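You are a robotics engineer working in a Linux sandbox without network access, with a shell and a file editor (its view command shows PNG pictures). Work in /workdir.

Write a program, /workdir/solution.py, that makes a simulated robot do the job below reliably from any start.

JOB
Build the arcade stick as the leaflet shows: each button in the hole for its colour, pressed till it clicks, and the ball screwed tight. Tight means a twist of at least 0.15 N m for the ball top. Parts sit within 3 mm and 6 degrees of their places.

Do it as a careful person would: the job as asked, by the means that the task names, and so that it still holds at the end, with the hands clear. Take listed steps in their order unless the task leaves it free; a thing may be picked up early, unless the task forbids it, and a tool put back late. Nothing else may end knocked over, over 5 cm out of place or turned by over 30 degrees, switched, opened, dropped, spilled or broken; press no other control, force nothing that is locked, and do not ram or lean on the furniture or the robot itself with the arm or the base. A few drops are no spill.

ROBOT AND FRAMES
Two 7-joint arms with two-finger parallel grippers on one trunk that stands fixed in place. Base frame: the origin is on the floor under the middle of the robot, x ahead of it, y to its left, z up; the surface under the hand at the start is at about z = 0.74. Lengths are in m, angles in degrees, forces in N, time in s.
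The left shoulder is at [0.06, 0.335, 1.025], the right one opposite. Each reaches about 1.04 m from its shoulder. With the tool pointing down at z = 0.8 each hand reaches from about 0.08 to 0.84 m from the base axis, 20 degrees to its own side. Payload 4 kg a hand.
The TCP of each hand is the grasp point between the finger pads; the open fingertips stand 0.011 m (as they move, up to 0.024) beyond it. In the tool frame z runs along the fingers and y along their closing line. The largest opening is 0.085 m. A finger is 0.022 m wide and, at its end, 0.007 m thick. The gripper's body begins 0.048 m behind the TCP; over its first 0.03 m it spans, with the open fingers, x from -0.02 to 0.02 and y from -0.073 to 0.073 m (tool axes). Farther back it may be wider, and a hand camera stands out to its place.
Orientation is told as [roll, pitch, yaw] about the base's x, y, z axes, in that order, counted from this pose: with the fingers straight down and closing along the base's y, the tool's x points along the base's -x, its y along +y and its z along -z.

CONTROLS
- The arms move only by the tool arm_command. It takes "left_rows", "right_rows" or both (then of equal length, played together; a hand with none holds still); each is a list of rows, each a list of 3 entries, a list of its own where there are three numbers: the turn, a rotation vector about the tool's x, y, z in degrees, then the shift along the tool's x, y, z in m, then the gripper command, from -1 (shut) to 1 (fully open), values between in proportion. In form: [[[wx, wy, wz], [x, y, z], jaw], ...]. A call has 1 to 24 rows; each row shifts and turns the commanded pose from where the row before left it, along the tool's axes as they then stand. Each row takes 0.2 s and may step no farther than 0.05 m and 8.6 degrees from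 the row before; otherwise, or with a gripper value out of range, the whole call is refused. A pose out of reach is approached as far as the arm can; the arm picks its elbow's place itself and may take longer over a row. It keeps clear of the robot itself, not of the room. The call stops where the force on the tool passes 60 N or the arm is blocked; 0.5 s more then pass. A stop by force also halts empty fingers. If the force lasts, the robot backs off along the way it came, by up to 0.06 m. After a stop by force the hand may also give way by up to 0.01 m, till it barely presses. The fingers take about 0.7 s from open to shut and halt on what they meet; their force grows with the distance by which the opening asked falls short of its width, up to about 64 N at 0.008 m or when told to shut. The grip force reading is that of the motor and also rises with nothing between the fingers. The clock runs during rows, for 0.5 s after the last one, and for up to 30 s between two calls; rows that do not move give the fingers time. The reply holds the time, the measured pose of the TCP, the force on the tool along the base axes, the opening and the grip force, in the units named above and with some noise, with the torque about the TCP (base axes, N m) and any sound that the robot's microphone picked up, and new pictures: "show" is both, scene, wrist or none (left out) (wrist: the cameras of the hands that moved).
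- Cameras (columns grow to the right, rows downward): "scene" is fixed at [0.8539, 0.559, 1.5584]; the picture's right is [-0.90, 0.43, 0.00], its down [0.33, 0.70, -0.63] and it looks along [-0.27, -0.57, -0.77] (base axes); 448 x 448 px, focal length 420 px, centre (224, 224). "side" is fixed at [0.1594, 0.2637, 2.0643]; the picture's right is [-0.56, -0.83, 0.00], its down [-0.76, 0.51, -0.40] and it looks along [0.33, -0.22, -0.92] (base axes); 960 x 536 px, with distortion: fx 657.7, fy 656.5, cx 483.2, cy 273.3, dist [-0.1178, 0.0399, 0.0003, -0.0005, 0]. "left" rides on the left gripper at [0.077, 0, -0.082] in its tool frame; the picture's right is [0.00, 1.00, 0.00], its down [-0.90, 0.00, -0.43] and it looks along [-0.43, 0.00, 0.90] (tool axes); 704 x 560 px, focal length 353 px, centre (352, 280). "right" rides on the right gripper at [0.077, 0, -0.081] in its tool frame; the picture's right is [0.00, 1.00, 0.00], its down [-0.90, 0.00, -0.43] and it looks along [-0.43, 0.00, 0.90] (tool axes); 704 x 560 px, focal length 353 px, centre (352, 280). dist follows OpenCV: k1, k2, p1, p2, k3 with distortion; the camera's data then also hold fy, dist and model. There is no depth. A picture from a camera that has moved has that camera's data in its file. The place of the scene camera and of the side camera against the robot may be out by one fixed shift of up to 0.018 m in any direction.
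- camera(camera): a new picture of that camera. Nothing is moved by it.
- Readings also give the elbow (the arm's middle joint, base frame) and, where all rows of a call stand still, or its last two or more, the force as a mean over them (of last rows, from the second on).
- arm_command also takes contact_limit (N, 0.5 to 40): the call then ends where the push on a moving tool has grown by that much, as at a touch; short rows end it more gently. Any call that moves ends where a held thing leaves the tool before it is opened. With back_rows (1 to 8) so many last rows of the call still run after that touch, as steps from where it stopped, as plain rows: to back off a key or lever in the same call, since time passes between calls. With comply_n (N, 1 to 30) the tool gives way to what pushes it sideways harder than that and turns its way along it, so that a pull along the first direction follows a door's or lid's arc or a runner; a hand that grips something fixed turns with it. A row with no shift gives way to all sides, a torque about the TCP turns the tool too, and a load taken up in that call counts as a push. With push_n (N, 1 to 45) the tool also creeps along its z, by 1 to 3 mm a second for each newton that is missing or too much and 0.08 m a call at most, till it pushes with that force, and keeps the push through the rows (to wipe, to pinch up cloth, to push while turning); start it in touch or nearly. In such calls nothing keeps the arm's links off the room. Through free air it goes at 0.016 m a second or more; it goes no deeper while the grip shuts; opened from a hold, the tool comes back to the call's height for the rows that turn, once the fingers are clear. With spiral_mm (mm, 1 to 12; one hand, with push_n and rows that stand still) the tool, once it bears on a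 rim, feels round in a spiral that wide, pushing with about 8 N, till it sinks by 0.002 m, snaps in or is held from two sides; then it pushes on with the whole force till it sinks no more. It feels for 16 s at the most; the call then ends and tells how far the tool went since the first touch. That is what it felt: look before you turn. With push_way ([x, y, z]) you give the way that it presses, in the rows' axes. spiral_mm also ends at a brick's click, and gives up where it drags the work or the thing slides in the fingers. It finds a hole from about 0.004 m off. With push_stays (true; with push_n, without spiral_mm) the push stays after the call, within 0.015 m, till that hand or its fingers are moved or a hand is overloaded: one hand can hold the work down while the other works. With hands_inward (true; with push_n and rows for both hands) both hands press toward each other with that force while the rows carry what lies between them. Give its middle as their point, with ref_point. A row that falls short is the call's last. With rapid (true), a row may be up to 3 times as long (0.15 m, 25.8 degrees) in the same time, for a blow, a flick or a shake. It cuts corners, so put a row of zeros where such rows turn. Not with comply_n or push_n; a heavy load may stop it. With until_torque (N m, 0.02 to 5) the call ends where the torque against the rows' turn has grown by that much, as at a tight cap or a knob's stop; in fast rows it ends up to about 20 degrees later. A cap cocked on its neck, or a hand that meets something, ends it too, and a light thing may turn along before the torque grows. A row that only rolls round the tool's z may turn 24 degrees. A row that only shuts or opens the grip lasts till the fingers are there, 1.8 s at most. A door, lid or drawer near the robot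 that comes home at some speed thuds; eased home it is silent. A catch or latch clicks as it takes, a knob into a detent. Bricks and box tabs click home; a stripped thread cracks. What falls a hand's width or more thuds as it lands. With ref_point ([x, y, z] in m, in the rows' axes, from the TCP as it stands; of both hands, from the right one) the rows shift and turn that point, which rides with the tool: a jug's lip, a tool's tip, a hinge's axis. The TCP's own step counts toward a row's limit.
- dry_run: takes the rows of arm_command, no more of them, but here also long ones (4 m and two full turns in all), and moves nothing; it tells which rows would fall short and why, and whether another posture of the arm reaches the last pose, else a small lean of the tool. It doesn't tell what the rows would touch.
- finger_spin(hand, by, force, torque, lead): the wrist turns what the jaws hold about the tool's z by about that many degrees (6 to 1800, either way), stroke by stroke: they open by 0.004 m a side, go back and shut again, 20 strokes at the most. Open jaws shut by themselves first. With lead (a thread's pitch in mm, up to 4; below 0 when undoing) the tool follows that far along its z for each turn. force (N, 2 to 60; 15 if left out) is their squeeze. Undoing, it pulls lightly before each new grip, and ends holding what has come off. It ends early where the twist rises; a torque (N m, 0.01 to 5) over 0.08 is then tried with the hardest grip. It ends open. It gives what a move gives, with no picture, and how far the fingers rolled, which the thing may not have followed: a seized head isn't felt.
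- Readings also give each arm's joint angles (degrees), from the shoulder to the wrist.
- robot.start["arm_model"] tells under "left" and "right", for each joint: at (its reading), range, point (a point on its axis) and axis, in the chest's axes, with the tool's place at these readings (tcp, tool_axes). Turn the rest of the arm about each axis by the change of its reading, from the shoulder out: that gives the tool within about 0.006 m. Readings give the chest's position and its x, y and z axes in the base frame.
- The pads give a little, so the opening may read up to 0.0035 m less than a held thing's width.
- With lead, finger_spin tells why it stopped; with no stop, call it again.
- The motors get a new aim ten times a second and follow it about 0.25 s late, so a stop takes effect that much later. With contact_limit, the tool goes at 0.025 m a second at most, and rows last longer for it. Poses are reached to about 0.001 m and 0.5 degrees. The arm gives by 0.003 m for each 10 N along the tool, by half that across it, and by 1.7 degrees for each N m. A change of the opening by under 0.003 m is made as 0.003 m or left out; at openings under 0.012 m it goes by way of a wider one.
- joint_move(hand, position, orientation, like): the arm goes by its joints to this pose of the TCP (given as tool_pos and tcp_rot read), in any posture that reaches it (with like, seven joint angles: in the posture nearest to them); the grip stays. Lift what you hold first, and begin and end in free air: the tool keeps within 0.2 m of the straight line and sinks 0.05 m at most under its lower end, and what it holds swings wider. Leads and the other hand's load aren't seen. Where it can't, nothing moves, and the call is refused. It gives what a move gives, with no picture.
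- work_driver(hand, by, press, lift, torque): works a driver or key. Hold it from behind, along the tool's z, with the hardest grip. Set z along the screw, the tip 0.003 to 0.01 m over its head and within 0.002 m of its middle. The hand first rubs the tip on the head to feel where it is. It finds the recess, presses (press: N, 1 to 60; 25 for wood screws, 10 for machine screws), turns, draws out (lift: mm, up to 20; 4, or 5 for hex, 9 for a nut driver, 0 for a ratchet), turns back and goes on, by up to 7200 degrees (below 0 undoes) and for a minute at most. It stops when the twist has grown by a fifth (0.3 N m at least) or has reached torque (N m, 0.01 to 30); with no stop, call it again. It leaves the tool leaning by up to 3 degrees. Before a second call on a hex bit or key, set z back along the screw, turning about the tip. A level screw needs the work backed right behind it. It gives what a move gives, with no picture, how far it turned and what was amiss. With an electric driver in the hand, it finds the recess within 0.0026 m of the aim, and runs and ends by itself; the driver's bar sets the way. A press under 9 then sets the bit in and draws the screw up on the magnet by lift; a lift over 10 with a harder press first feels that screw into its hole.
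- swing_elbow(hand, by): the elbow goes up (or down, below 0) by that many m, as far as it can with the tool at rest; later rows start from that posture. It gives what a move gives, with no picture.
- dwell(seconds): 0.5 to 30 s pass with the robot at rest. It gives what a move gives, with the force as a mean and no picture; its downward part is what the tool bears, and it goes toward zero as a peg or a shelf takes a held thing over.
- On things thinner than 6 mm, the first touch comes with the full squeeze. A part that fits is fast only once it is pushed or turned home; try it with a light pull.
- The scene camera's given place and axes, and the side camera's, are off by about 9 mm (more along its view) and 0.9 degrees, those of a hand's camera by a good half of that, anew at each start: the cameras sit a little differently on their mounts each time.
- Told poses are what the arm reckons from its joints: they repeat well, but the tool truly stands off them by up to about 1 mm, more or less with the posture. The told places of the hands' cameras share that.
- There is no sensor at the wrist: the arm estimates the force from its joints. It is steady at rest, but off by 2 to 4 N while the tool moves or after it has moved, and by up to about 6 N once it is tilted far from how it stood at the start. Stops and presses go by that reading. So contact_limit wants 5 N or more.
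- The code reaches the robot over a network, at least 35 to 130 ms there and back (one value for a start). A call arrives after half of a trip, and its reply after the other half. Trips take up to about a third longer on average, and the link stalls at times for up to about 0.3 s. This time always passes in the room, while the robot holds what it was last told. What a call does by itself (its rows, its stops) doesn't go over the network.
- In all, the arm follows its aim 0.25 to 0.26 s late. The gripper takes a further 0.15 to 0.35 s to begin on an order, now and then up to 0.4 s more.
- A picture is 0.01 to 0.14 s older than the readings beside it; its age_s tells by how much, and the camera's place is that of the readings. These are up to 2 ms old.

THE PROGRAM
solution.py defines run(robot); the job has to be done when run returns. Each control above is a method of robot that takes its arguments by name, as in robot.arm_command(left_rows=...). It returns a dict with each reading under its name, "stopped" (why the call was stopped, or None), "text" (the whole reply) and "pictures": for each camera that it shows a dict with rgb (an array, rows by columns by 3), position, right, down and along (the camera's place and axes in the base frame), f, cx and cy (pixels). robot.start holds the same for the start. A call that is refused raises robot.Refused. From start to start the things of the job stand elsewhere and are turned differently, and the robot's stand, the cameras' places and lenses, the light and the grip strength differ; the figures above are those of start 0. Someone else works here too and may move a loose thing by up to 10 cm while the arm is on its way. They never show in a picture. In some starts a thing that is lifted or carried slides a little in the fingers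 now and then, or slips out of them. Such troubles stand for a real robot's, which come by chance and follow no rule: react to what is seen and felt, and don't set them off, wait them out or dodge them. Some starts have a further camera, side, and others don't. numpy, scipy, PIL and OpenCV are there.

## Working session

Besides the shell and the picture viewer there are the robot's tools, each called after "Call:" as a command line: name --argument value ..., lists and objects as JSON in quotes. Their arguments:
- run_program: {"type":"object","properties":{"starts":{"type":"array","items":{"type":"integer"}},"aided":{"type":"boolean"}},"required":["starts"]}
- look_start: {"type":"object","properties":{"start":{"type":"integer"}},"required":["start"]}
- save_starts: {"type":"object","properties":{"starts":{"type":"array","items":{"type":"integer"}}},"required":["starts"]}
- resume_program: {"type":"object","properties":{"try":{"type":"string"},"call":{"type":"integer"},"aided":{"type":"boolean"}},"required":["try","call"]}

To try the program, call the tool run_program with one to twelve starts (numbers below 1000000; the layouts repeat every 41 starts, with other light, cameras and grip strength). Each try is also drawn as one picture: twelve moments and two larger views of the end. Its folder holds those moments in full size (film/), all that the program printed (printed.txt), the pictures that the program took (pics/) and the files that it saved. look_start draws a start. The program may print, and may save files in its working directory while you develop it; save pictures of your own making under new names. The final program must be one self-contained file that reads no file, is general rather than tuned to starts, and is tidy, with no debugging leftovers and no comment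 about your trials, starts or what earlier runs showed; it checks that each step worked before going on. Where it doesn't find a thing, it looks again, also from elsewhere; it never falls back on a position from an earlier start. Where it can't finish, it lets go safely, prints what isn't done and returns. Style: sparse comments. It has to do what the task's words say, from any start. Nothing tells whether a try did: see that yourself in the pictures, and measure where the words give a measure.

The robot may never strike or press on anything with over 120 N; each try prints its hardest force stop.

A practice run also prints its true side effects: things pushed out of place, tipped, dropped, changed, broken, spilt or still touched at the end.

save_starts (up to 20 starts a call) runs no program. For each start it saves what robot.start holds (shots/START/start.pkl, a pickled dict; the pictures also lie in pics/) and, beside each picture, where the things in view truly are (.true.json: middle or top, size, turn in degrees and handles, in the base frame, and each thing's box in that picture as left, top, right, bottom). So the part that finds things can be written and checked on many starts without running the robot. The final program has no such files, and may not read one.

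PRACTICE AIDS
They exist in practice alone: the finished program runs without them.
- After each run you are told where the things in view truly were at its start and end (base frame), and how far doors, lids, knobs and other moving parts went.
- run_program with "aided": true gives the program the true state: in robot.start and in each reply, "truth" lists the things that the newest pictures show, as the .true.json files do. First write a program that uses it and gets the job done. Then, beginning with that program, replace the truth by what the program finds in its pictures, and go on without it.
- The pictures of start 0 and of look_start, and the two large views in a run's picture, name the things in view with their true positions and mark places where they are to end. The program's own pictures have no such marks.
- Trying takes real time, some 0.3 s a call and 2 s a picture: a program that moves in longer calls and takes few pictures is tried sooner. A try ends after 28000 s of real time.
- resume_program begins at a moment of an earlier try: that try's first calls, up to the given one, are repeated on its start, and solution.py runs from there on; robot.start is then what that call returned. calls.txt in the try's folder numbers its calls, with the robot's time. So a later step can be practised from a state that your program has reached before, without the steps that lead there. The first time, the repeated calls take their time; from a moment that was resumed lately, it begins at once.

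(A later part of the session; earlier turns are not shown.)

```bash
cd /workdir && ls runs && cat runs/009_start3/my_log.txt | cut -c1-260 | head -60; echo ------; cat runs/009_start11/my_log.txt | cut -c1-260 | head -60
```

```text
003_start0
004_start0
004_start12
004_start2
004_start8
005_start0
006_start0
007_start21
007_start3
007_start7
008_start0
008_start7
009_start11
009_start3
 look 1 case
case [ 0.5566 -0.0293  0.7920] -8.07 1.00
 look 2 calib
 look 3 calib
 look 4 calib
 look 5 calib
calib [ 0.5599 -0.0347  0.7950] -8.36 0.99 [-6.36  5.11 -0.66] [ 0.36 -0.01  0.32] [ 0.48 -0.97  0.26] 1.00
STEP sleeve black None t 21.90 call 17
 look 6 survey
  seen dus/bla(0.642,0.295)2.00 sle/bla(0.643,0.355)1.79 bal/red(0.676,0.225)1.77
  plan 0.00 0 21.96 -21.90
 look 7 pre
  near [-0.00 -0.46  0.00] 1.66
  grip 0.01 33.30 [-1.6, 1.1, 1.4]
 look 8 high
  held [-2.84 -0.42  5.03] [-0.14 -3.58] 0.58
  track [ 0.69  0.11 -0.08] 0.94
 look 9 low
  held [-1.83 -0.25  2.50] [-0.00 -0.66] 0.67
  track [-0.32 -0.23 -0.15] 0.93
 look 10 in
  held [-0.26  0.14  0.56] [0.14 1.45] 0.67
  err [-1.24  0.23 -0.38] [-1.33  0.17  0.74] [-1.32  0.20  0.64]
  in False lowest 2.00 foot 35.03 [-2.04  0.56 34.70] [-6.4, 2.2, 3.6]
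 look 11 low
  held [-0.3371 -0.1636  0.9114] [-0.11  1.70] 0.67
  track [ 0.18 -0.15  0.14] 0.92
 look 12 in
  held [-1.0001 -0.3127  0.9648] [0.06 2.10] 0.57
  err [ 1.95 -0.16  3.02] [ 1.99 -0.28  5.01] [ 2.95 -0.59  6.58]
  in False lowest 2.00 foot 38.22 [ 6.73 -2.46 38.04] [-1.5, 0.0, 1.9]
 look 13 low
  held [ 0.54  0.28 -0.40] [0.14 2.19] 0.55
  track [-0.11  0.12 -0.24] 0.91
 look 14 in
  held [-0.57 -0.05  1.58] [0.02 0.60] 0.59
  err [0.2907 0.2067 1.1140] [-0.05 -0.87 -0.10] [ 0.55 -0.07 -0.60]
  in False lowest 2.00 foot 35.64 [-0.26  0.30 35.47] [1.7, -0.8, -0.7]
 look 15 low
  held [ 0.19  0.11 -0.88] [0.06 0.49] 0.52
  track [-0.07  0.22  0.13] 0.91
 look 16 in
  held [ 0.09 -0.06  0.42] [ 0.10 -0.52] 0.58
  err [-0.09  0.14 -0.46] [-0.55 -0.20  0.08] [-0.59 -0.09 -0.41]
  in False lowest 2.00 foot 34.70 [-0.21  0.15 34.50] [0.4, -0.1, -0.4]
TROUBLE it did not go in
------
 look 1 case
case [0.7177 0.0638 0.7976] 99.30 1.00
 look 2 calib
 look 3 calib
 look 4 calib
 look 5 calib
calib [0.7177 0.0627 0.7950] 99.30 1.00 [-1.02  0.34  2.11] [0.34 0.07 0.03] [0.18 0.89 0.67] 1.00
STEP sleeve black None t 21.80 call 17
 look 6 survey
  seen sle/bla(0.694,0.407)1.89 dus/bla(0.694,0.347)1.66 bal/red(0.701,0.283)1.44
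  plan 1.92 16 26.47 -7.58
 look 7 pre
  near [ 0.48 -0.15  0.00] 1.64
  grip 0.01 34.80 [-1.6, 1.0, 0.8]
 look 8 high
  held [-1.70  0.09  0.25] [ 0.22 -0.05] 0.79
  track [-0.19 -0.22  0.12] 0.94
 look 9 low
  held [-0.2729 -0.0821  0.7479] [ 0.07 -0.45] 0.76
  track [0.10 0.05 0.14] 0.92
 look 10 in
  held [-0.44  0.16  0.25] [-0.00  0.09] 0.76
  err [ 1.0218 -0.7524  0.7040] [ 0.24  0.40 -0.70] [0.14 0.20 0.50]
  in False lowest 2.00 foot 26.80 [-0.63 -0.22 26.95] [0.9, 0.6, 1.8]
 look 11 low
  held [ 0.25  0.01 -0.52] [ 0.08 -0.02] 0.74
  track [-0.00  0.12 -0.14] 0.92
 look 12 in
  held [-0.87 -0.42  0.34] [-0.13  0.39] 0.78
  err [0.37 0.12 0.10] [ 0.28  0.21 -0.10] [-0.52 -0.19  0.40]
  in False lowest 2.00 foot 26.76 [-1.33 -0.25 26.94] [0.9, -0.4, 1.8]
 look 13 low
  held [0.98 0.53 0.01] [0.15 0.05] 0.76
  track [ 0.09 -0.01  0.22] 0.92
 look 14 in
  held [-0.27 -0.20 -0.26] [-0.02  0.08] 0.68
  err [ 0.58 -0.29  1.25] [ 0.28 -0.09 -0.35] [-0.53  0.35 -0.65]
  in False lowest 2.00 foot 26.90 [ 0.29 -0.12 27.09] [-0.7, -0.7, 0.9]
 look 15 low
  held [ 0.45  0.00 -0.19] [-0.10 -0.04] 0.78
  track [-0.13 -0.14 -0.25] 0.92
 look 16 in
  held [-0.64 -0.07  0.33] [ 0.00 -0.25] 0.78
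  err [-0.00  0.27 -0.38] [-0.00  0.17  0.22] [-0.00 -0.73 -0.68]
  in False lowest 2.00 foot 27.39 [-0.13 -0.09 27.55] [-0.6, -1.7, 1.9]
TROUBLE it did not go in
```

```bash
cd /workdir && cat src/a_core.py src/b_view.py
```

```text
"""Builds the arcade stick: buttons as the leaflet shows, then sleeve, dust washer and ball."""
import copy
import math
import re
from collections import namedtuple
from functools import cached_property

import cv2
import numpy as np
from scipy.ndimage import gaussian_filter1d, map_coordinates
from scipy.spatial.transform import Rotation

UP = np.array([0.0, 0.0, 1.0])
DOWNWARD = np.diag([-1.0, 1.0, -1.0])
TABLE_Z = 0.74
TRAY_Z = TABLE_Z + 0.004
PANEL_Z = TABLE_Z + 0.055
CARRY_Z = PANEL_Z + 0.088
OPEN = 0.085
SPARE = 0.008
SQUEEZE = 0.006
WRIST = 0.3095

# The panel in its own frame. Holes: far row, near row, MENU, START.
HOLES = np.array([(-4, 4, 0), (29, 18, 0), (65, 18, 0), (101, 12, 0), (-8, -35, 0), (25, -21, 0),
                  (61, -21, 0), (97, -27, 0), (-118, 74, 0), (-78, 74, 0)]) / 1000
HOLE_RADII = [0.015] * 8 + [0.012] * 2
SHAFT = np.array([-0.088, -0.012, 0.0])
SHAFT_HEIGHT = 0.036
CASE_HALF = np.array([0.15, 0.105])
BAND = np.array([(-142.3, -58.25, 0), (-23.07, -77.53, 0), (34, -65.83, 0), (142.3, -77.6, 0)]) / 1000
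PLATE = np.array([(-142.3, -55, 0), (-142.3, 97.4, 0), (142.3, 97.4, 0), (142.3, -74, 0)]) / 1000


class Kind:
    """A round part, in mm from its foot: a stack of cylinders (radius, bottom, top, rounding below
    and above), lines on it (radius, height, kind of edge), the height at which it is gripped and
    how far the fingertips reach past that. Its own frame starts at the grip."""

    def __init__(self, name, stack, lines, grip, bite):
        self.name, self.foot, self.bite = name, grip / 1000, bite / 1000
        self.stack = (np.array(stack) - (0, grip, grip, 0, 0)) / 1000
        self.lines = [(radius / 1000, (height - grip) / 1000, edge) for radius, height, edge in lines]
        self.width, self.top = 2 * self.stack[:, 0].max(), self.stack[-1, 2]


STEP, DARK_LINE, ORANGE_LINE, ANY_EDGE = range(4)
BIG = Kind('button', ((14.6, 0, 17.4, 2.5, 0), (16.35, 17.4, 21.5, 0, 1.5), (12.25, 21.5, 26.3, 0, 1.4)),
           [(12.6, 21.4, DARK_LINE)], 19.5, 5)
SMALL = Kind('small button', ((11.65, 0, 17.4, 2.5, 0), (13.4, 17.4, 21.5, 0, 1.5), (9.25, 21.5, 26.3, 0, 1.4)),
             [(9.6, 21.4, DARK_LINE)], 19.5, 5)
SLEEVE = Kind('sleeve', ((6.2, 0, 27.2, 0, 0.5),), [(5.4, 27.2, ANY_EDGE)], 19, 7)
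WASHER = Kind('dust washer', ((18.85, 0, 2.2, 0, 0),), [(6.8, 1, ANY_EDGE)], 1, 4)
BALL = Kind('ball top', ((17.5, -2, 33, 17.5, 17.5),), [], 15.5, 6)

HUES = {'red': (-15, 12), 'orange': (14, 33), 'yellow': (35, 75), 'green': (95, 175), 'blue': (195, 245)}


class Trouble(Exception):
    """A step did not work this time."""


def unit(v):
    return v / np.linalg.norm(v, axis=-1, keepdims=True)


def norm(v):
    return float(np.linalg.norm(v))


def ring(n):
    a = np.arange(n) * 2 * math.pi / n
    return np.column_stack([np.cos(a), np.sin(a), np.zeros(n)])


def grid(*axes):
    return np.stack(np.meshgrid(*axes, indexing='ij'), -1).reshape(-1, len(axes))


def turn(vector):
    return Rotation.from_rotvec(vector).as_matrix()


def attitude(yaw, tilt=0.0):
    """Turned by yaw, with the lower end leaning that way by tilt (degrees)."""
    return Rotation.from_euler('yz', [-tilt, yaw], degrees=True).as_matrix()


def heading(v):
    return math.degrees(math.atan2(v[1], v[0]))


def lean(axis):
    return math.degrees(math.acos(np.clip(axis[2], -1, 1)))


class Pose(namedtuple('Pose', 'p R')):
    def at(self, X):
        return self.p + np.asarray(X) @ self.R.T

    def local(self, X):
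        return (np.asarray(X) - self.p) @ self.R

    def then(self, other):
        return Pose(self.at(other.p), self.R @ other.R)

    def inverse(self):
        return Pose(-self.p @ self.R, self.R.T)

    def nudged(self, x):
        return self.then(Pose(x[:3], turn(x[3:6])))

    def shifted(self, v):
        return Pose(self.p + v, self.R)


def solve(residuals, x, sigma, scale):
    """Robust least squares over pixel residuals, with a prior of x around zero."""
    for _ in range(4):
        r = residuals(x)
        J = np.column_stack([residuals(x + e) - r for e in np.eye(len(x)) * 1e-6]) / 1e-6
        weighted = J.T / (1 + (r / scale) ** 2)
        x = x - np.linalg.solve(weighted @ J + np.diag(sigma ** -2), weighted @ r + x * sigma ** -2)
    return x


def spread(millimetres, degrees):
    return np.concatenate([np.array(millimetres) / 1000, np.radians(degrees)])


def tip_reach(width):
    """How far the fingertips stand beyond the TCP at this opening."""
    s = width / 0.1142 - 0.099
    return 0.011 + 0.0571 * (math.sqrt(1 - s * s) - 0.764)


def finger_boxes(width):
    """Pad, backing and linkage of the finger at +y, as ranges along the tool's axes."""
    y, z = width / 2, tip_reach(width)
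    return (((-0.011, 0.011), (y, y + 0.0075), (z - 0.038, z)),
            ((-0.008, 0.008), (y + 0.007, y + 0.0155), (z - 0.04, z - 0.006)),
            ((-0.014, 0.02), (y, 0.075), (-0.05, z - 0.036)))


class View:
    """A picture with its camera. The mount is the error of the camera's told pose."""

    def __init__(self, picture, tool, width, mount):
        self.rgb = np.asarray(picture['rgb'], np.float32)
        self.shape = self.rgb.shape[:2]
        self.f = picture['f']
        self.centre = np.array([picture['cx'], picture['cy']]) - 0.5
        u, _, v = np.linalg.svd(np.column_stack([picture[k] for k in ('right', 'down', 'along')]))
        self.told = Pose(np.array(picture['position'], float), u @ v)
        self.tool, self.width = tool, width
        self.remount(mount)

    def remount(self, mount):
        self.camera = self.told.nudged(mount)
        return self

    def project(self, X):
        q = self.camera.local(X)
        return q[..., :2] / np.maximum(q[..., 2:], 1e-3) * self.f + self.centre

    def on_level(self, uv, z):
        q = (np.asarray(uv, float) - self.centre) / self.f
        ray = np.concatenate([q, np.ones(q.shape[:-1] + (1,))], -1) @ self.camera.R.T
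        return self.camera.p + ray * (z - self.camera.p[2]) / np.minimum(ray[..., 2:], -0.05)

    def pixels(self, uv):
        at = np.clip(uv.round(), 0, (self.shape[1] - 1, self.shape[0] - 1)).astype(int)
        return at[..., 1], at[..., 0]

    def cover(self, mask, points, grow=3):
        if self.camera.local(points)[:, 2].min() > 0.01:
            hull = cv2.convexHull(self.project(points).round().astype(np.int32))
            cv2.fillConvexPoly(mask, hull, 1)
            cv2.polylines(mask, [hull], True, 1, 2 * grow)

    def hidden(self, parts=(), fingers=True):
        """Mask of the picture's rim, the gripper and the given parts (kind, pose)."""
        mask = np.pad(np.zeros(np.subtract(self.shape, 8), np.uint8), 4, constant_values=1)
        if fingers:
            for box in finger_boxes(self.width):
                for side in (1, -1):
                    self.cover(mask, self.tool.at(grid(*box) * (1, side, 1)))
            mask[int(self.project(self.tool.at([0, 0, -0.035]))[1]):] = 1
        for kind, pose in parts:
            self.cover(mask, pose.at(np.vstack([r * ring(12) + z * UP for r, *ends in kind.stack[:, :3] for z in ends])))
        return mask

    @cached_property
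    def hsv(self):
        return cv2.cvtColor(cv2.GaussianBlur(self.rgb, (0, 0), 1) / 255, cv2.COLOR_RGB2HSV)

    def coloured(self, colour):
        hue, saturation, value = self.hsv.transpose(2, 0, 1)
        if colour in HUES:
            low, high = HUES[colour]
            return ((hue - low) % 360 < high - low) & (saturation > 0.42)
        around = cv2.medianBlur((value * 255).astype(np.uint8), 101) / 255
        if colour == 'white':
            return (saturation < 0.33) & (value > 0.7 * around)
        return (value < 0.75 * around) & (saturation * value < 0.12)

    @cached_property
    def edginess(self):
        """How much each pixel looks like an edge, then like a dark line, for eight directions across it."""
        image = cv2.GaussianBlur(np.log(self.rgb + 25), (0, 0), 1.1)
        gx, gy = (cv2.Sobel(image, cv2.CV_32F, k, 1 - k, scale=1 / 8) for k in (1, 0))
        xx, xy, yy = (cv2.Sobel(image.mean(2), cv2.CV_32F, k, 2 - k, scale=1 / 4) for k in (2, 1, 0))
        ways = ring(16)[:8].astype(np.float32)
        slope = np.stack([np.sqrt(((gx * c + gy * s) ** 2).mean(2)) for c, s, _ in ways])
        bend = np.stack([xx * c * c + 2 * xy * c * s + yy * s * s for c, s, _ in ways])
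        answer = np.maximum(np.concatenate([slope - 1.5 * np.roll(slope, 4, 0), bend]), 0)
        return np.sqrt(np.minimum(answer / 0.09, 1))

    def normals(self, pose, marks):
        X, along, across, _ = marks
        uv = self.project(pose.at(X))
        tangent = self.project(pose.at(X + 1e-4 * along)) - uv
        n = unit(tangent[:, ::-1] * (1, -1) + 1e-12)
        side = ((self.project(pose.at(X + 1e-4 * across)) - uv) * n).sum(1, keepdims=True)
        return uv, np.where(side < 0, -n, n)

    def match(self, pose, marks, reach, hidden):
        """Searches across each mark for its edge. Gives marks, edges, normals and how many were sought."""
        uv, n = self.normals(pose, marks)
        seen = hidden[self.pixels(uv)] == 0
        X, kind, uv, n = marks[0][seen], marks[3][seen], uv[seen], n[seen]
        t = np.arange(-reach - 3, reach + 3.01, 0.5)
        at = (uv[:, None] + t[:, None] * n[:, None]).transpose(2, 0, 1)[::-1]
        rgb = np.stack([map_coordinates(self.rgb[..., k], at, order=1, mode='nearest') for k in range(3)], -1)
        grey = rgb.mean(2)
        slope = gaussian_filter1d(rgb, 1.6, axis=1, order=1) * 5
        answers = (slope.mean(2),
                   gaussian_filter1d(grey, 1.8, axis=1, order=2) * 12,
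                   gaussian_filter1d(rgb[..., 2] - rgb[..., 0], 3.0, axis=1, order=2) * 30,
                   np.sqrt((slope ** 2).mean(2)))
        answer = np.choose(kind[:, None], answers) / (grey.mean(1, keepdims=True) + 25)
        peak = (answer[:, 1:-1] >= answer[:, :-2]) & (answer[:, 1:-1] >= answer[:, 2:]) & (answer[:, 1:-1] > 0.05)
        nearness = np.exp(-(t[1:-1] / reach) ** 2) * (abs(t[1:-1]) <= reach)
        score = np.sqrt(np.maximum(answer[:, 1:-1], 0)) * peak * nearness
        i, k = score.argmax(1) + 1, np.arange(len(X))
        a, b, c = answer[k, i - 1], answer[k, i], answer[k, i + 1]
        offset = t[i] + 0.25 * np.clip((a - c) / np.minimum(a - 2 * b + c, -1e-9), -1, 1)
        found = score.max(1) > 0
        return X[found], (uv + offset[:, None] * n)[found], n[found], len(X)

    def misfit(self, pose, match):
        X, edge, n, _ = match
        return ((self.project(pose.at(X)) - edge) * n).sum(1)

    def fit(self, pose, marks_at, sigma, reaches, hidden):
        """Fits a thing's marks to the picture. Gives its pose and the share of marks that agree."""
        x = np.zeros(6)
        for reach in reaches:
            match = self.match(pose.nudged(x), marks_at(pose.nudged(x)), reach, hidden)
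            x = solve(lambda x: self.misfit(pose.nudged(x), match), x, sigma, reach / 4)
        agree = (abs(self.misfit(pose.nudged(x), match)) < 0.8).sum()
        return pose.nudged(x), agree / max(match[3], 40)


# Marks are points on a thing's edges: place, direction, the lighter or outer side, kind of edge.
def circle_marks(centre, radius, kind, n=48):
    u = ring(n)
    return centre + radius * u, np.cross(UP, u), u, np.full(n, kind)


def line_marks(a, b, across, kind, step):
    a, b = np.array(a, float), np.array(b, float)
    n = max(2, round(norm(b - a) / step))
    X = a + (np.arange(n)[:, None] + 0.5) / n * (b - a)
    return X, np.tile(unit(b - a), (n, 1)), np.tile(across, (n, 1)), np.full(n, kind)


def joined(groups):
    return [np.concatenate(column) for column in zip(*groups)]


def panel_marks(filled=()):
    groups = [circle_marks(HOLES[j], r - 0.00005, STEP) for j, r in enumerate(HOLE_RADII) if j not in filled]
    groups.append(circle_marks(SHAFT, 0.0328, DARK_LINE, 72))
    for corners, side, kind in ((PLATE, -1, STEP), (BAND, 1, STEP), (BAND + (0, 0.00503, 0), 1, ORANGE_LINE)):
        for a, b in zip(corners, corners[1:]):
            groups.append(line_marks(a, b, side * np.cross(UP, unit(b - a)), kind, 0.003))
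    return joined(groups)


def finger_marks(width):
    """The outline of both pads in the tool frame; their rounded corners are left out."""
    y, z = width / 2 + 0.0006, tip_reach(width)
    lines = np.array((((0.0108, y + 0.002, z - 0.0031), (0.0108, y + 0.006, z - 0.0031), (0, 0, 1)),
                      ((-0.005, y, z + 0.0011), (0.005, y, z + 0.0011), (0, -1, 0)),
                      ((-0.0117, y, z - 0.011), (-0.0117, y, z - 0.033), (0, -1, 0))))
    return joined(line_marks(a, b, side, STEP, norm(b - a) / 10)
                  for a, b, side in np.vstack([lines, lines * (1, -1, 1)]))


def part_marks(kind, pose, eye, floor=-1.0):
    """The outline and lines of a part as they are seen from the eye, above the floor's height."""
    eye = pose.local(eye)
    if kind is BALL:
        radius, toward = kind.width / 2, unit(eye)
        a = unit(np.cross(toward, (0.3, 1, 0.2)))
        u = ring(96)[:, :2] @ np.array([a, np.cross(toward, a)])
        s = radius / norm(eye)
        X = radius * (s * toward + math.sqrt(1 - s * s) * u)
        return X, np.cross(toward, u), u, np.full(len(X), ANY_EDGE)
    groups = [circle_marks(height * UP, radius, edge) for radius, height, edge in kind.lines]
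    for radius, bottom, top, below, above in kind.stack:
        for height, rounding, end in ((bottom, below, -1), (top, above, 1)):
            X, along, u, edge = circle_marks((height - end * rounding) * UP, radius - rounding, ANY_EDGE,
                                             round(radius * 4000))
            out = unit(np.cross(along, eye - X))
            out *= np.sign((out * u).sum(1, keepdims=True))
            keep = out[:, 2] * end > 0
            groups.append([column[keep] for column in (X + rounding * out, along, u, edge)])
        graze = math.degrees(math.acos(min(1.0, radius / max(norm(eye[:2]), 1e-6))))
        for side in (-1, 1) if top - bottom > 0.005 and graze > 30 else ():
            u = attitude(heading(eye) + side * graze)[:, 0]
            groups.append(line_marks(radius * u + (bottom + below) * UP, radius * u + (top - above) * UP,
                                     u, ANY_EDGE, 0.0012))
    marks = joined(groups)
    X = marks[0]
    path = X[:, None] + np.geomspace(0.002, 0.045, 24)[:, None] * unit(eye - X)[:, None]
    reach, height = np.hypot(path[..., 0], path[..., 1]), path[..., 2]
    seen = pose.at(X)[:, 2] > floor
    for radius, bottom, top, below, above in kind.stack if kind is not WASHER else ():
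        seen &= ~((reach < radius - 0.0003) & (height > bottom + below / 2) & (height < top - above / 2)).any(1)
    return [column[seen] for column in marks]


def fit_part(view, kind, pose, sigma, reaches, hidden, floor=-1.0):
    return view.fit(pose, lambda at: part_marks(kind, at, view.camera.p, floor), sigma, reaches, hidden)


def fit_case(view, case, filled, hidden, reaches=(8, 4, 2, 2)):
    marks = panel_marks(filled)
    return view.fit(case, lambda _: marks, spread((10, 10, 1), (0.2, 0.2, 3)), reaches, hidden)


def search_case(view):
    """Slides the panel's edges over a top view of the picture, at every yaw."""
    step, half = 0.0025, 72
    xs, ys = np.arange(0.2, 1.1, step), np.arange(-0.45, 0.55, step)
    uv = view.project(grid(xs, ys, [PANEL_Z])).reshape(len(xs), len(ys), 2).astype(np.float32)
    top = cv2.remap(cv2.GaussianBlur(np.log(view.rgb.mean(2) + 25), (0, 0), 1), uv, None, cv2.INTER_LINEAR)
    slope = np.dstack(np.gradient(cv2.GaussianBlur(top, (0, 0), 1.2)))
    slope /= np.linalg.norm(slope, axis=2, keepdims=True) + 0.04
    slope[view.hidden()[view.pixels(uv)] > 0] = 0
    X, _, across, kind = panel_marks()
    best = (-1, None)
    for yaw in range(0, 360, 3):
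        R = attitude(yaw)
        cells = ((X @ R.T)[kind == STEP, :2] / step).round().astype(int) + half
        template = np.zeros((2 * half + 1, 2 * half + 1, 2), np.float32)
        template[cells[:, 0], cells[:, 1]] = (across @ R.T)[kind == STEP, :2]
        _, score, _, (j, i) = cv2.minMaxLoc(cv2.matchTemplate(slope, template, cv2.TM_CCORR))
        if score > best[0]:
            best = score, Pose(np.array([xs[i + half], ys[j + half], PANEL_Z]), R)
    return best[1]


def levelled(case):
    return Pose(np.append(case.p[:2], PANEL_Z), attitude(heading(case.R[:, 0])))


def calibrate(views, case):
    """Finds the camera's mount and the case from several pictures of the panel."""
    panel = panel_marks()
    # Unknowns: the mount, the case, and how the arm truly stands off in each view.
    sigma = np.concatenate([spread((5, 5, 5), (1, 1, 1)), spread((20, 20, 0.1), (0.02, 0.02, 5))]
                           + [spread((0.1, 0.1, 0.1), (0.02, 0.02, 0.02))] * len(views))
    x = np.zeros(len(sigma))

    def cases(x):
        return [(view.remount(x[:6]), case.nudged(x[6:12]).nudged(off))
                for view, off in zip(views, x[12:].reshape(-1, 6))]

    def residuals(x):
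        return np.concatenate([view.misfit(pose, match) for (view, pose), match in zip(cases(x), matches)])

    for reach in (14, 9, 5, 3, 2):
        matches = [view.match(pose, panel, reach, view.hidden()) for view, pose in cases(x)]
        x = solve(residuals, x, sigma, reach / 4)
    DEV['calib'] = x  #DEV
    share = (abs(residuals(x)) < 0.8).sum() / max(sum(match[3] for match in matches), 1)
    return x[:6], levelled(case.nudged(x[6:12])), share


def finger_offset(views):
    """Where the camera sees the fingers, against their told place in the tool frame."""
    stack = np.stack([view.rgb for view in views])
    lighter = np.argsort(stack.mean(3), 0)[len(views) // 2:, ..., None]
    view = copy.copy(views[0])
    view.rgb = np.take_along_axis(stack, lighter, 0).mean(0)
    pads = finger_marks(view.width)
    seen, share = view.fit(view.tool, lambda _: pads, spread((2, 2, 1), (0.2, 0.2, 0.3)), (12, 8, 4, 2),
                           view.hidden(fingers=False))
    DEV['fingers'] = share  #DEV
    return view.tool.local(seen.p) if share > 0.6 else np.zeros(3)


def outline_scores(view, kind, places, R, floor=-1.0):
    """How well the part's edges fit the picture at each of these nearby places."""
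    middle = Pose(places.mean(0), R)
    marks = part_marks(kind, middle, view.camera.p, floor)
    _, n = view.normals(middle, marks)
    direction = (np.arctan2(n[:, 1], n[:, 0]) * 8 / math.pi).round().astype(int) % 8 + 8 * (marks[3] == DARK_LINE)
    rows, columns = view.pixels(view.project(places[:, None] + marks[0] @ R.T))
    return view.edginess[direction, rows, columns].mean(1)


def skin(kind):
    """Points that show the part's own colour from wherever it is seen."""
    if kind is WASHER:
        return 0.014 * ring(12)
    return np.vstack([0.6 * kind.stack[0, 0] * ring(6) + z * UP for z in (-0.6 * kind.foot, 0.4 * kind.top)])


LEAST = {'white': 0.85, 'black': 1.3, **dict.fromkeys(HUES, 0.95)}
Found = namedtuple('Found', 'kind colour pose score')


def spot(view, kind, colour, level, case, R=np.eye(3)):
    """All parts of this kind and colour beside the case whose grip point lies at this height."""
    hidden = view.hidden()
    view.cover(hidden, case.at(grid(*[(-half, half) for half in CASE_HALF], (TABLE_Z - PANEL_Z, 0))), 1)
    places = view.on_level(grid(np.arange(0, view.shape[1], 2), np.arange(0, view.shape[0], 2)), level)
    places = places[(abs(places[:, :2] - (0.65, 0)) < (0.3, 0.6)).all(1)]
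    tint = view.coloured(colour) & (hidden == 0)
    places = places[tint[view.pixels(view.project(places[:, None] + skin(kind) @ R.T))].mean(1) > 0.7]
    tiles = (places[:, :2] // 0.025) @ (1000, 1)
    scores = np.zeros(len(places))
    for tile in np.unique(tiles):
        scores[tiles == tile] = outline_scores(view, kind, places[tiles == tile], R)
    found = []
    for _ in range(6):
        if scores.max(initial=0) < 0.3:
            break
        best = scores.argmax()
        pose, share = fit_part(view, kind, Pose(places[best], R), spread((3, 3, 0.05), (0.05,) * 3), (3, 2), hidden)
        score = outline_scores(view, kind, pose.p[None], R)[0] + share
        if score > LEAST[colour]:
            found.append(Found(kind, colour, pose, score))
        scores[np.linalg.norm(places - places[best], axis=1) < 0.02] = 0
    return sorted(found, key=lambda part: -part.score)
```

```bash
cd /workdir && cat src/c_arm.py src/dev.py build.sh
```

```text
class Arm:
    """One arm with its gripper and camera. Poses are those of the fingers as the camera sees them."""

    def __init__(self, robot, name):
        self.robot, self.name = robot, name
        self.side = 1 if name == 'left' else -1
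        self.shoulder = np.array([0.06, 0.335 * self.side, 1.025])
        self.mount, self.offset = np.zeros(6), Pose(np.zeros(3), np.eye(3))
        self.reply, self.sounds = robot.start, []
        self.opening = OPEN
        self.aim = self.pose

    def reading(self, what):
        return self.reply[f'{self.name}_{what}']

    @property
    def pose(self):
        R = Rotation.from_euler('xyz', self.reading('tcp_rot'), degrees=True).as_matrix() @ DOWNWARD
        return Pose(np.array(self.reading('tool_pos')), R).then(self.offset)

    @property
    def width(self):
        return self.reading('width')

    @property
    def force(self):
        return np.array(self.reading('wrist_force'))

    def take(self, reply):
        self.reply = reply
        self.sounds += re.findall(r'heard:([^\n]*)', reply['text'])
        dev_reply(self)  #DEV

    def bearing(self, point):
        return heading(point - self.shoulder)

    def yaws(self, point):
        """Yaws that keep the last joint within its range and the camera on the robot's side."""
        return self.bearing(point) + self.side * np.arange(20, 126, 5)

    def reaches(self, pose):
        return norm(pose.at((0, 0, -WRIST)) - self.shoulder) < 0.722

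    def rows_to(self, pose, step):
        start, end = (each.then(self.offset.inverse()) for each in (self.aim, pose))
        spin = Rotation.from_matrix(start.R.T @ end.R).as_rotvec()
        n = max(1, math.ceil(norm(end.p - start.p) / step), math.ceil(math.degrees(norm(spin)) / 8.3))
        self.aim = pose
        return [[np.degrees(spin / n).tolist(), ((end.p - start.p) / n @ start.R @ turn(spin * k / n)).tolist(),
                 2 * self.opening / OPEN - 1] for k in range(n)]

    def turns_to(self, R):
        spin = Rotation.from_matrix(self.aim.R.T @ R).as_rotvec()
        n = max(1, math.ceil(math.degrees(norm(spin)) / 8))
        return [self.aim.R @ turn(spin * k / n) for k in range(1, n + 1)]

    def attempt(self, *poses, step=0.04, **options):
        """Goes through the poses; tells whether nothing stopped the arm."""
        rows = [row for pose in poses for row in self.rows_to(pose, step)]
        for k in range(0, len(rows), 24):
            self.take(self.robot.arm_command(**{f'{self.name}_rows': rows[k:k + 24]}, **options))
            if self.reply['stopped']:
                self.aim = self.pose
                return False
        return True

    def move(self, *poses, step=0.04):
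        """Goes through free air."""
        if not self.attempt(*poses, step=step):
            raise Trouble(f'the {self.name} arm was stopped: {self.reply["stopped"]}')
        if norm(self.pose.p - self.aim.p) > 0.008:
            self.aim = self.pose
            raise Trouble(f'the {self.name} arm fell short')

    def rise(self, height):
        """Straight up till the TCP is this high, and drawn in where that is out of reach."""
        if self.aim.p[2] < height - 0.002:
            way = [self.aim.shifted(UP * min(0.03, height - self.aim.p[2]))]
            top = self.aim.shifted(UP * (height - self.aim.p[2]))
            while not self.reaches(top):
                top = top.shifted(0.003 * unit((self.shoulder - top.p) * (1, 1, 0)))
            self.move(*way, top, step=0.025)

    def tuck_elbow(self):
        """Keeps the elbow over the line from shoulder to wrist, away from the walls."""
        outward = self.side * unit(np.cross(UP, self.pose.at((0, 0, -WRIST)) - self.shoulder))
        if (self.reading('elbow') - self.shoulder) @ outward > 0.07:
            self.take(self.robot.swing_elbow(hand=self.name, by=0.15))

    def travel(self, pose):
        self.rise(min(CARRY_Z, pose.p[2]))
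        self.tuck_elbow()
        self.move(pose)

    def trim(self):
        """Takes half of the gap between aim and reading as an error of the reckoned aim."""
        gap = self.aim.inverse().then(self.pose)
        self.aim = self.aim.nudged(np.concatenate([gap.p, Rotation.from_matrix(gap.R).as_rotvec()]) / 2)

    def grip(self, opening):
        self.opening = min(max(opening, 0.0), OPEN)
        self.attempt(self.aim)

    def look(self, tag=''):
        self.attempt(self.aim, self.aim)
        self.trim()
        picture = self.robot.camera(camera=self.name)['pictures'][self.name]
        dev_look(self, picture, tag)  #DEV
        return View(picture, self.pose, self.width, self.mount)

    def vantage(self, point, height, twist=25):
        """A pose from which the camera sees the point, leaning only as far as the reach needs."""
        bearing = self.bearing(point)
        for tilt in range(0, 50, 5):
            R = attitude(bearing, tilt) @ attitude(self.side * twist) @ DOWNWARD
            pose = Pose(point - R @ (-0.01, 0, height), R)
            if self.reaches(pose):
                break
        return pose

    def park(self):
        self.travel(Pose(np.array([0.45, 0.34 * self.side, 1.0]), attitude(30 * self.side) @ DOWNWARD))


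def gripper_points(width):
    """Points on what may touch first: pads, backings, linkages and the camera's body."""
    finger = [grid(np.linspace(*xs, 5), np.linspace(*ys, 3), zs[1] - np.array([0, 0.007, 0.015]))
              for xs, ys, zs in finger_boxes(width)[:2]]
    tip = tip_reach(width)
    finger += [grid((-0.014, 0, 0.014), [width / 2 + 0.022], [tip - 0.036]),
               grid((-0.02, 0, 0.02), (0.045, 0.07), [tip - 0.06]),
               grid((0.06, 0.08, 0.1), (0.008, 0.03, 0.05), [-0.07])]
    finger = np.vstack(finger)
    return np.vstack([finger, finger * (1, -1, 1)])


def gaps(points, parts, case):
    """Sideways and upward distance of each point from the case and from each cylinder of the parts."""
    sideways = [(abs(case.local(points)[:, :2]) - CASE_HALF).max(1)]
    upward = [points[:, 2] - case.p[2]]
    for kind, pose in parts:
        apart = np.linalg.norm(points[:, :2] - pose.p[:2], axis=1)
        for radius, _, top in kind.stack[:, :3]:
            sideways.append(apart - radius)
            upward.append(points[:, 2] - pose.p[2] - top)
    return np.array(sideways), np.array(upward)


def gripping(kind, point, yaw, tilt):
    """The tool's pose that has the part between its pads, toward their lower corner."""
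    R = attitude(yaw, tilt) @ DOWNWARD
    return Pose(point - R @ (0.01 * math.sin(math.radians(tilt)), 0, tip_reach(kind.width) - kind.bite), R)


def at_carry_height(pose):
    return pose.shifted(UP * (CARRY_Z - pose.p[2]))


import pickle
DEV = {'calls': 0, 'looks': 0}
np.set_printoptions(precision=2, suppress=True, linewidth=200)
def note(*a):
    with open('my_log.txt', 'a') as f:
        print(*[('%.2f' % x if isinstance(x, float) else np.array2string(x, precision=4 if abs(x).max() < 1.2 and x.size == 3 and x[2] > 0.7 else 2, floatmode='fixed') if isinstance(x, np.ndarray) else x) for x in a], file=f)
def dev_reply(arm):
    DEV['calls'] += 1
    r = arm.reply
    with open('my_calls.txt', 'a') as f:
        extra = [l[:200] for l in r['text'].split('\n') if not l.startswith(('clock', 'left_', 'right_', 'chest', 'truth', 'left joints', 'right joints'))]
        print(DEV['calls'], r['clock'], arm.name[0], arm.reading('tool_pos'), arm.reading('tcp_rot'), 'e', (arm.pose.p - arm.aim.p) * 1000, 'F', arm.reading('wrist_force'), arm.reading('wrist_torque'), 'w', arm.width, arm.reading('gripper_force'), arm.reading('joint angles'), arm.reading('elbow'), extra, file=f)
def dev_look(arm, picture, tag):
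    DEV['calls'] += 1; DEV['looks'] += 1
    job = DEV.get('job')
    p = dict(picture); p['rgb'] = cv2.imencode('.png', np.ascontiguousarray(picture['rgb']))[1]
    state = dict(case=job.case and tuple(job.case), held=job.held and tuple(job.held), done=[STEPS.index(s) for s in job.done], hand=arm.name, call=DEV['calls'])
    pickle.dump((p, tuple(arm.pose), arm.width, arm.mount, state), open('my_%03d_%s.pkl' % (DEV['looks'], tag), 'wb'))
    note(' look', DEV['looks'], tag)


def dev_steps(steps):
    return steps[10:]
def dev_twist(job, arm, centre):
    for squeeze in (0.004, 0.006, 0.02):
        arm.grip(BALL.width - squeeze)
        for k in range(6):
            R = attitude(-2)
            arm.attempt(Pose(centre + R @ (arm.aim.p - centre), R @ arm.aim.R))
            note('   twist', squeeze * 1000, arm.reading('gripper_force'), arm.reading('wrist_torque'), heading(arm.pose.R[:, 1]), arm.force, arm.sounds)


#!/bin/bash
# ./build.sh [final]
cd /workdir
if [ "$1" = final ]; then cat src/[a-c]_*.py src/d_*.py | grep -v '#DEV$' > solution.py
else cat src/a_*.py src/dev.py src/[b-d]_*.py > solution.py; fi
python -m py_compile solution.py && wc -l solution.py
```

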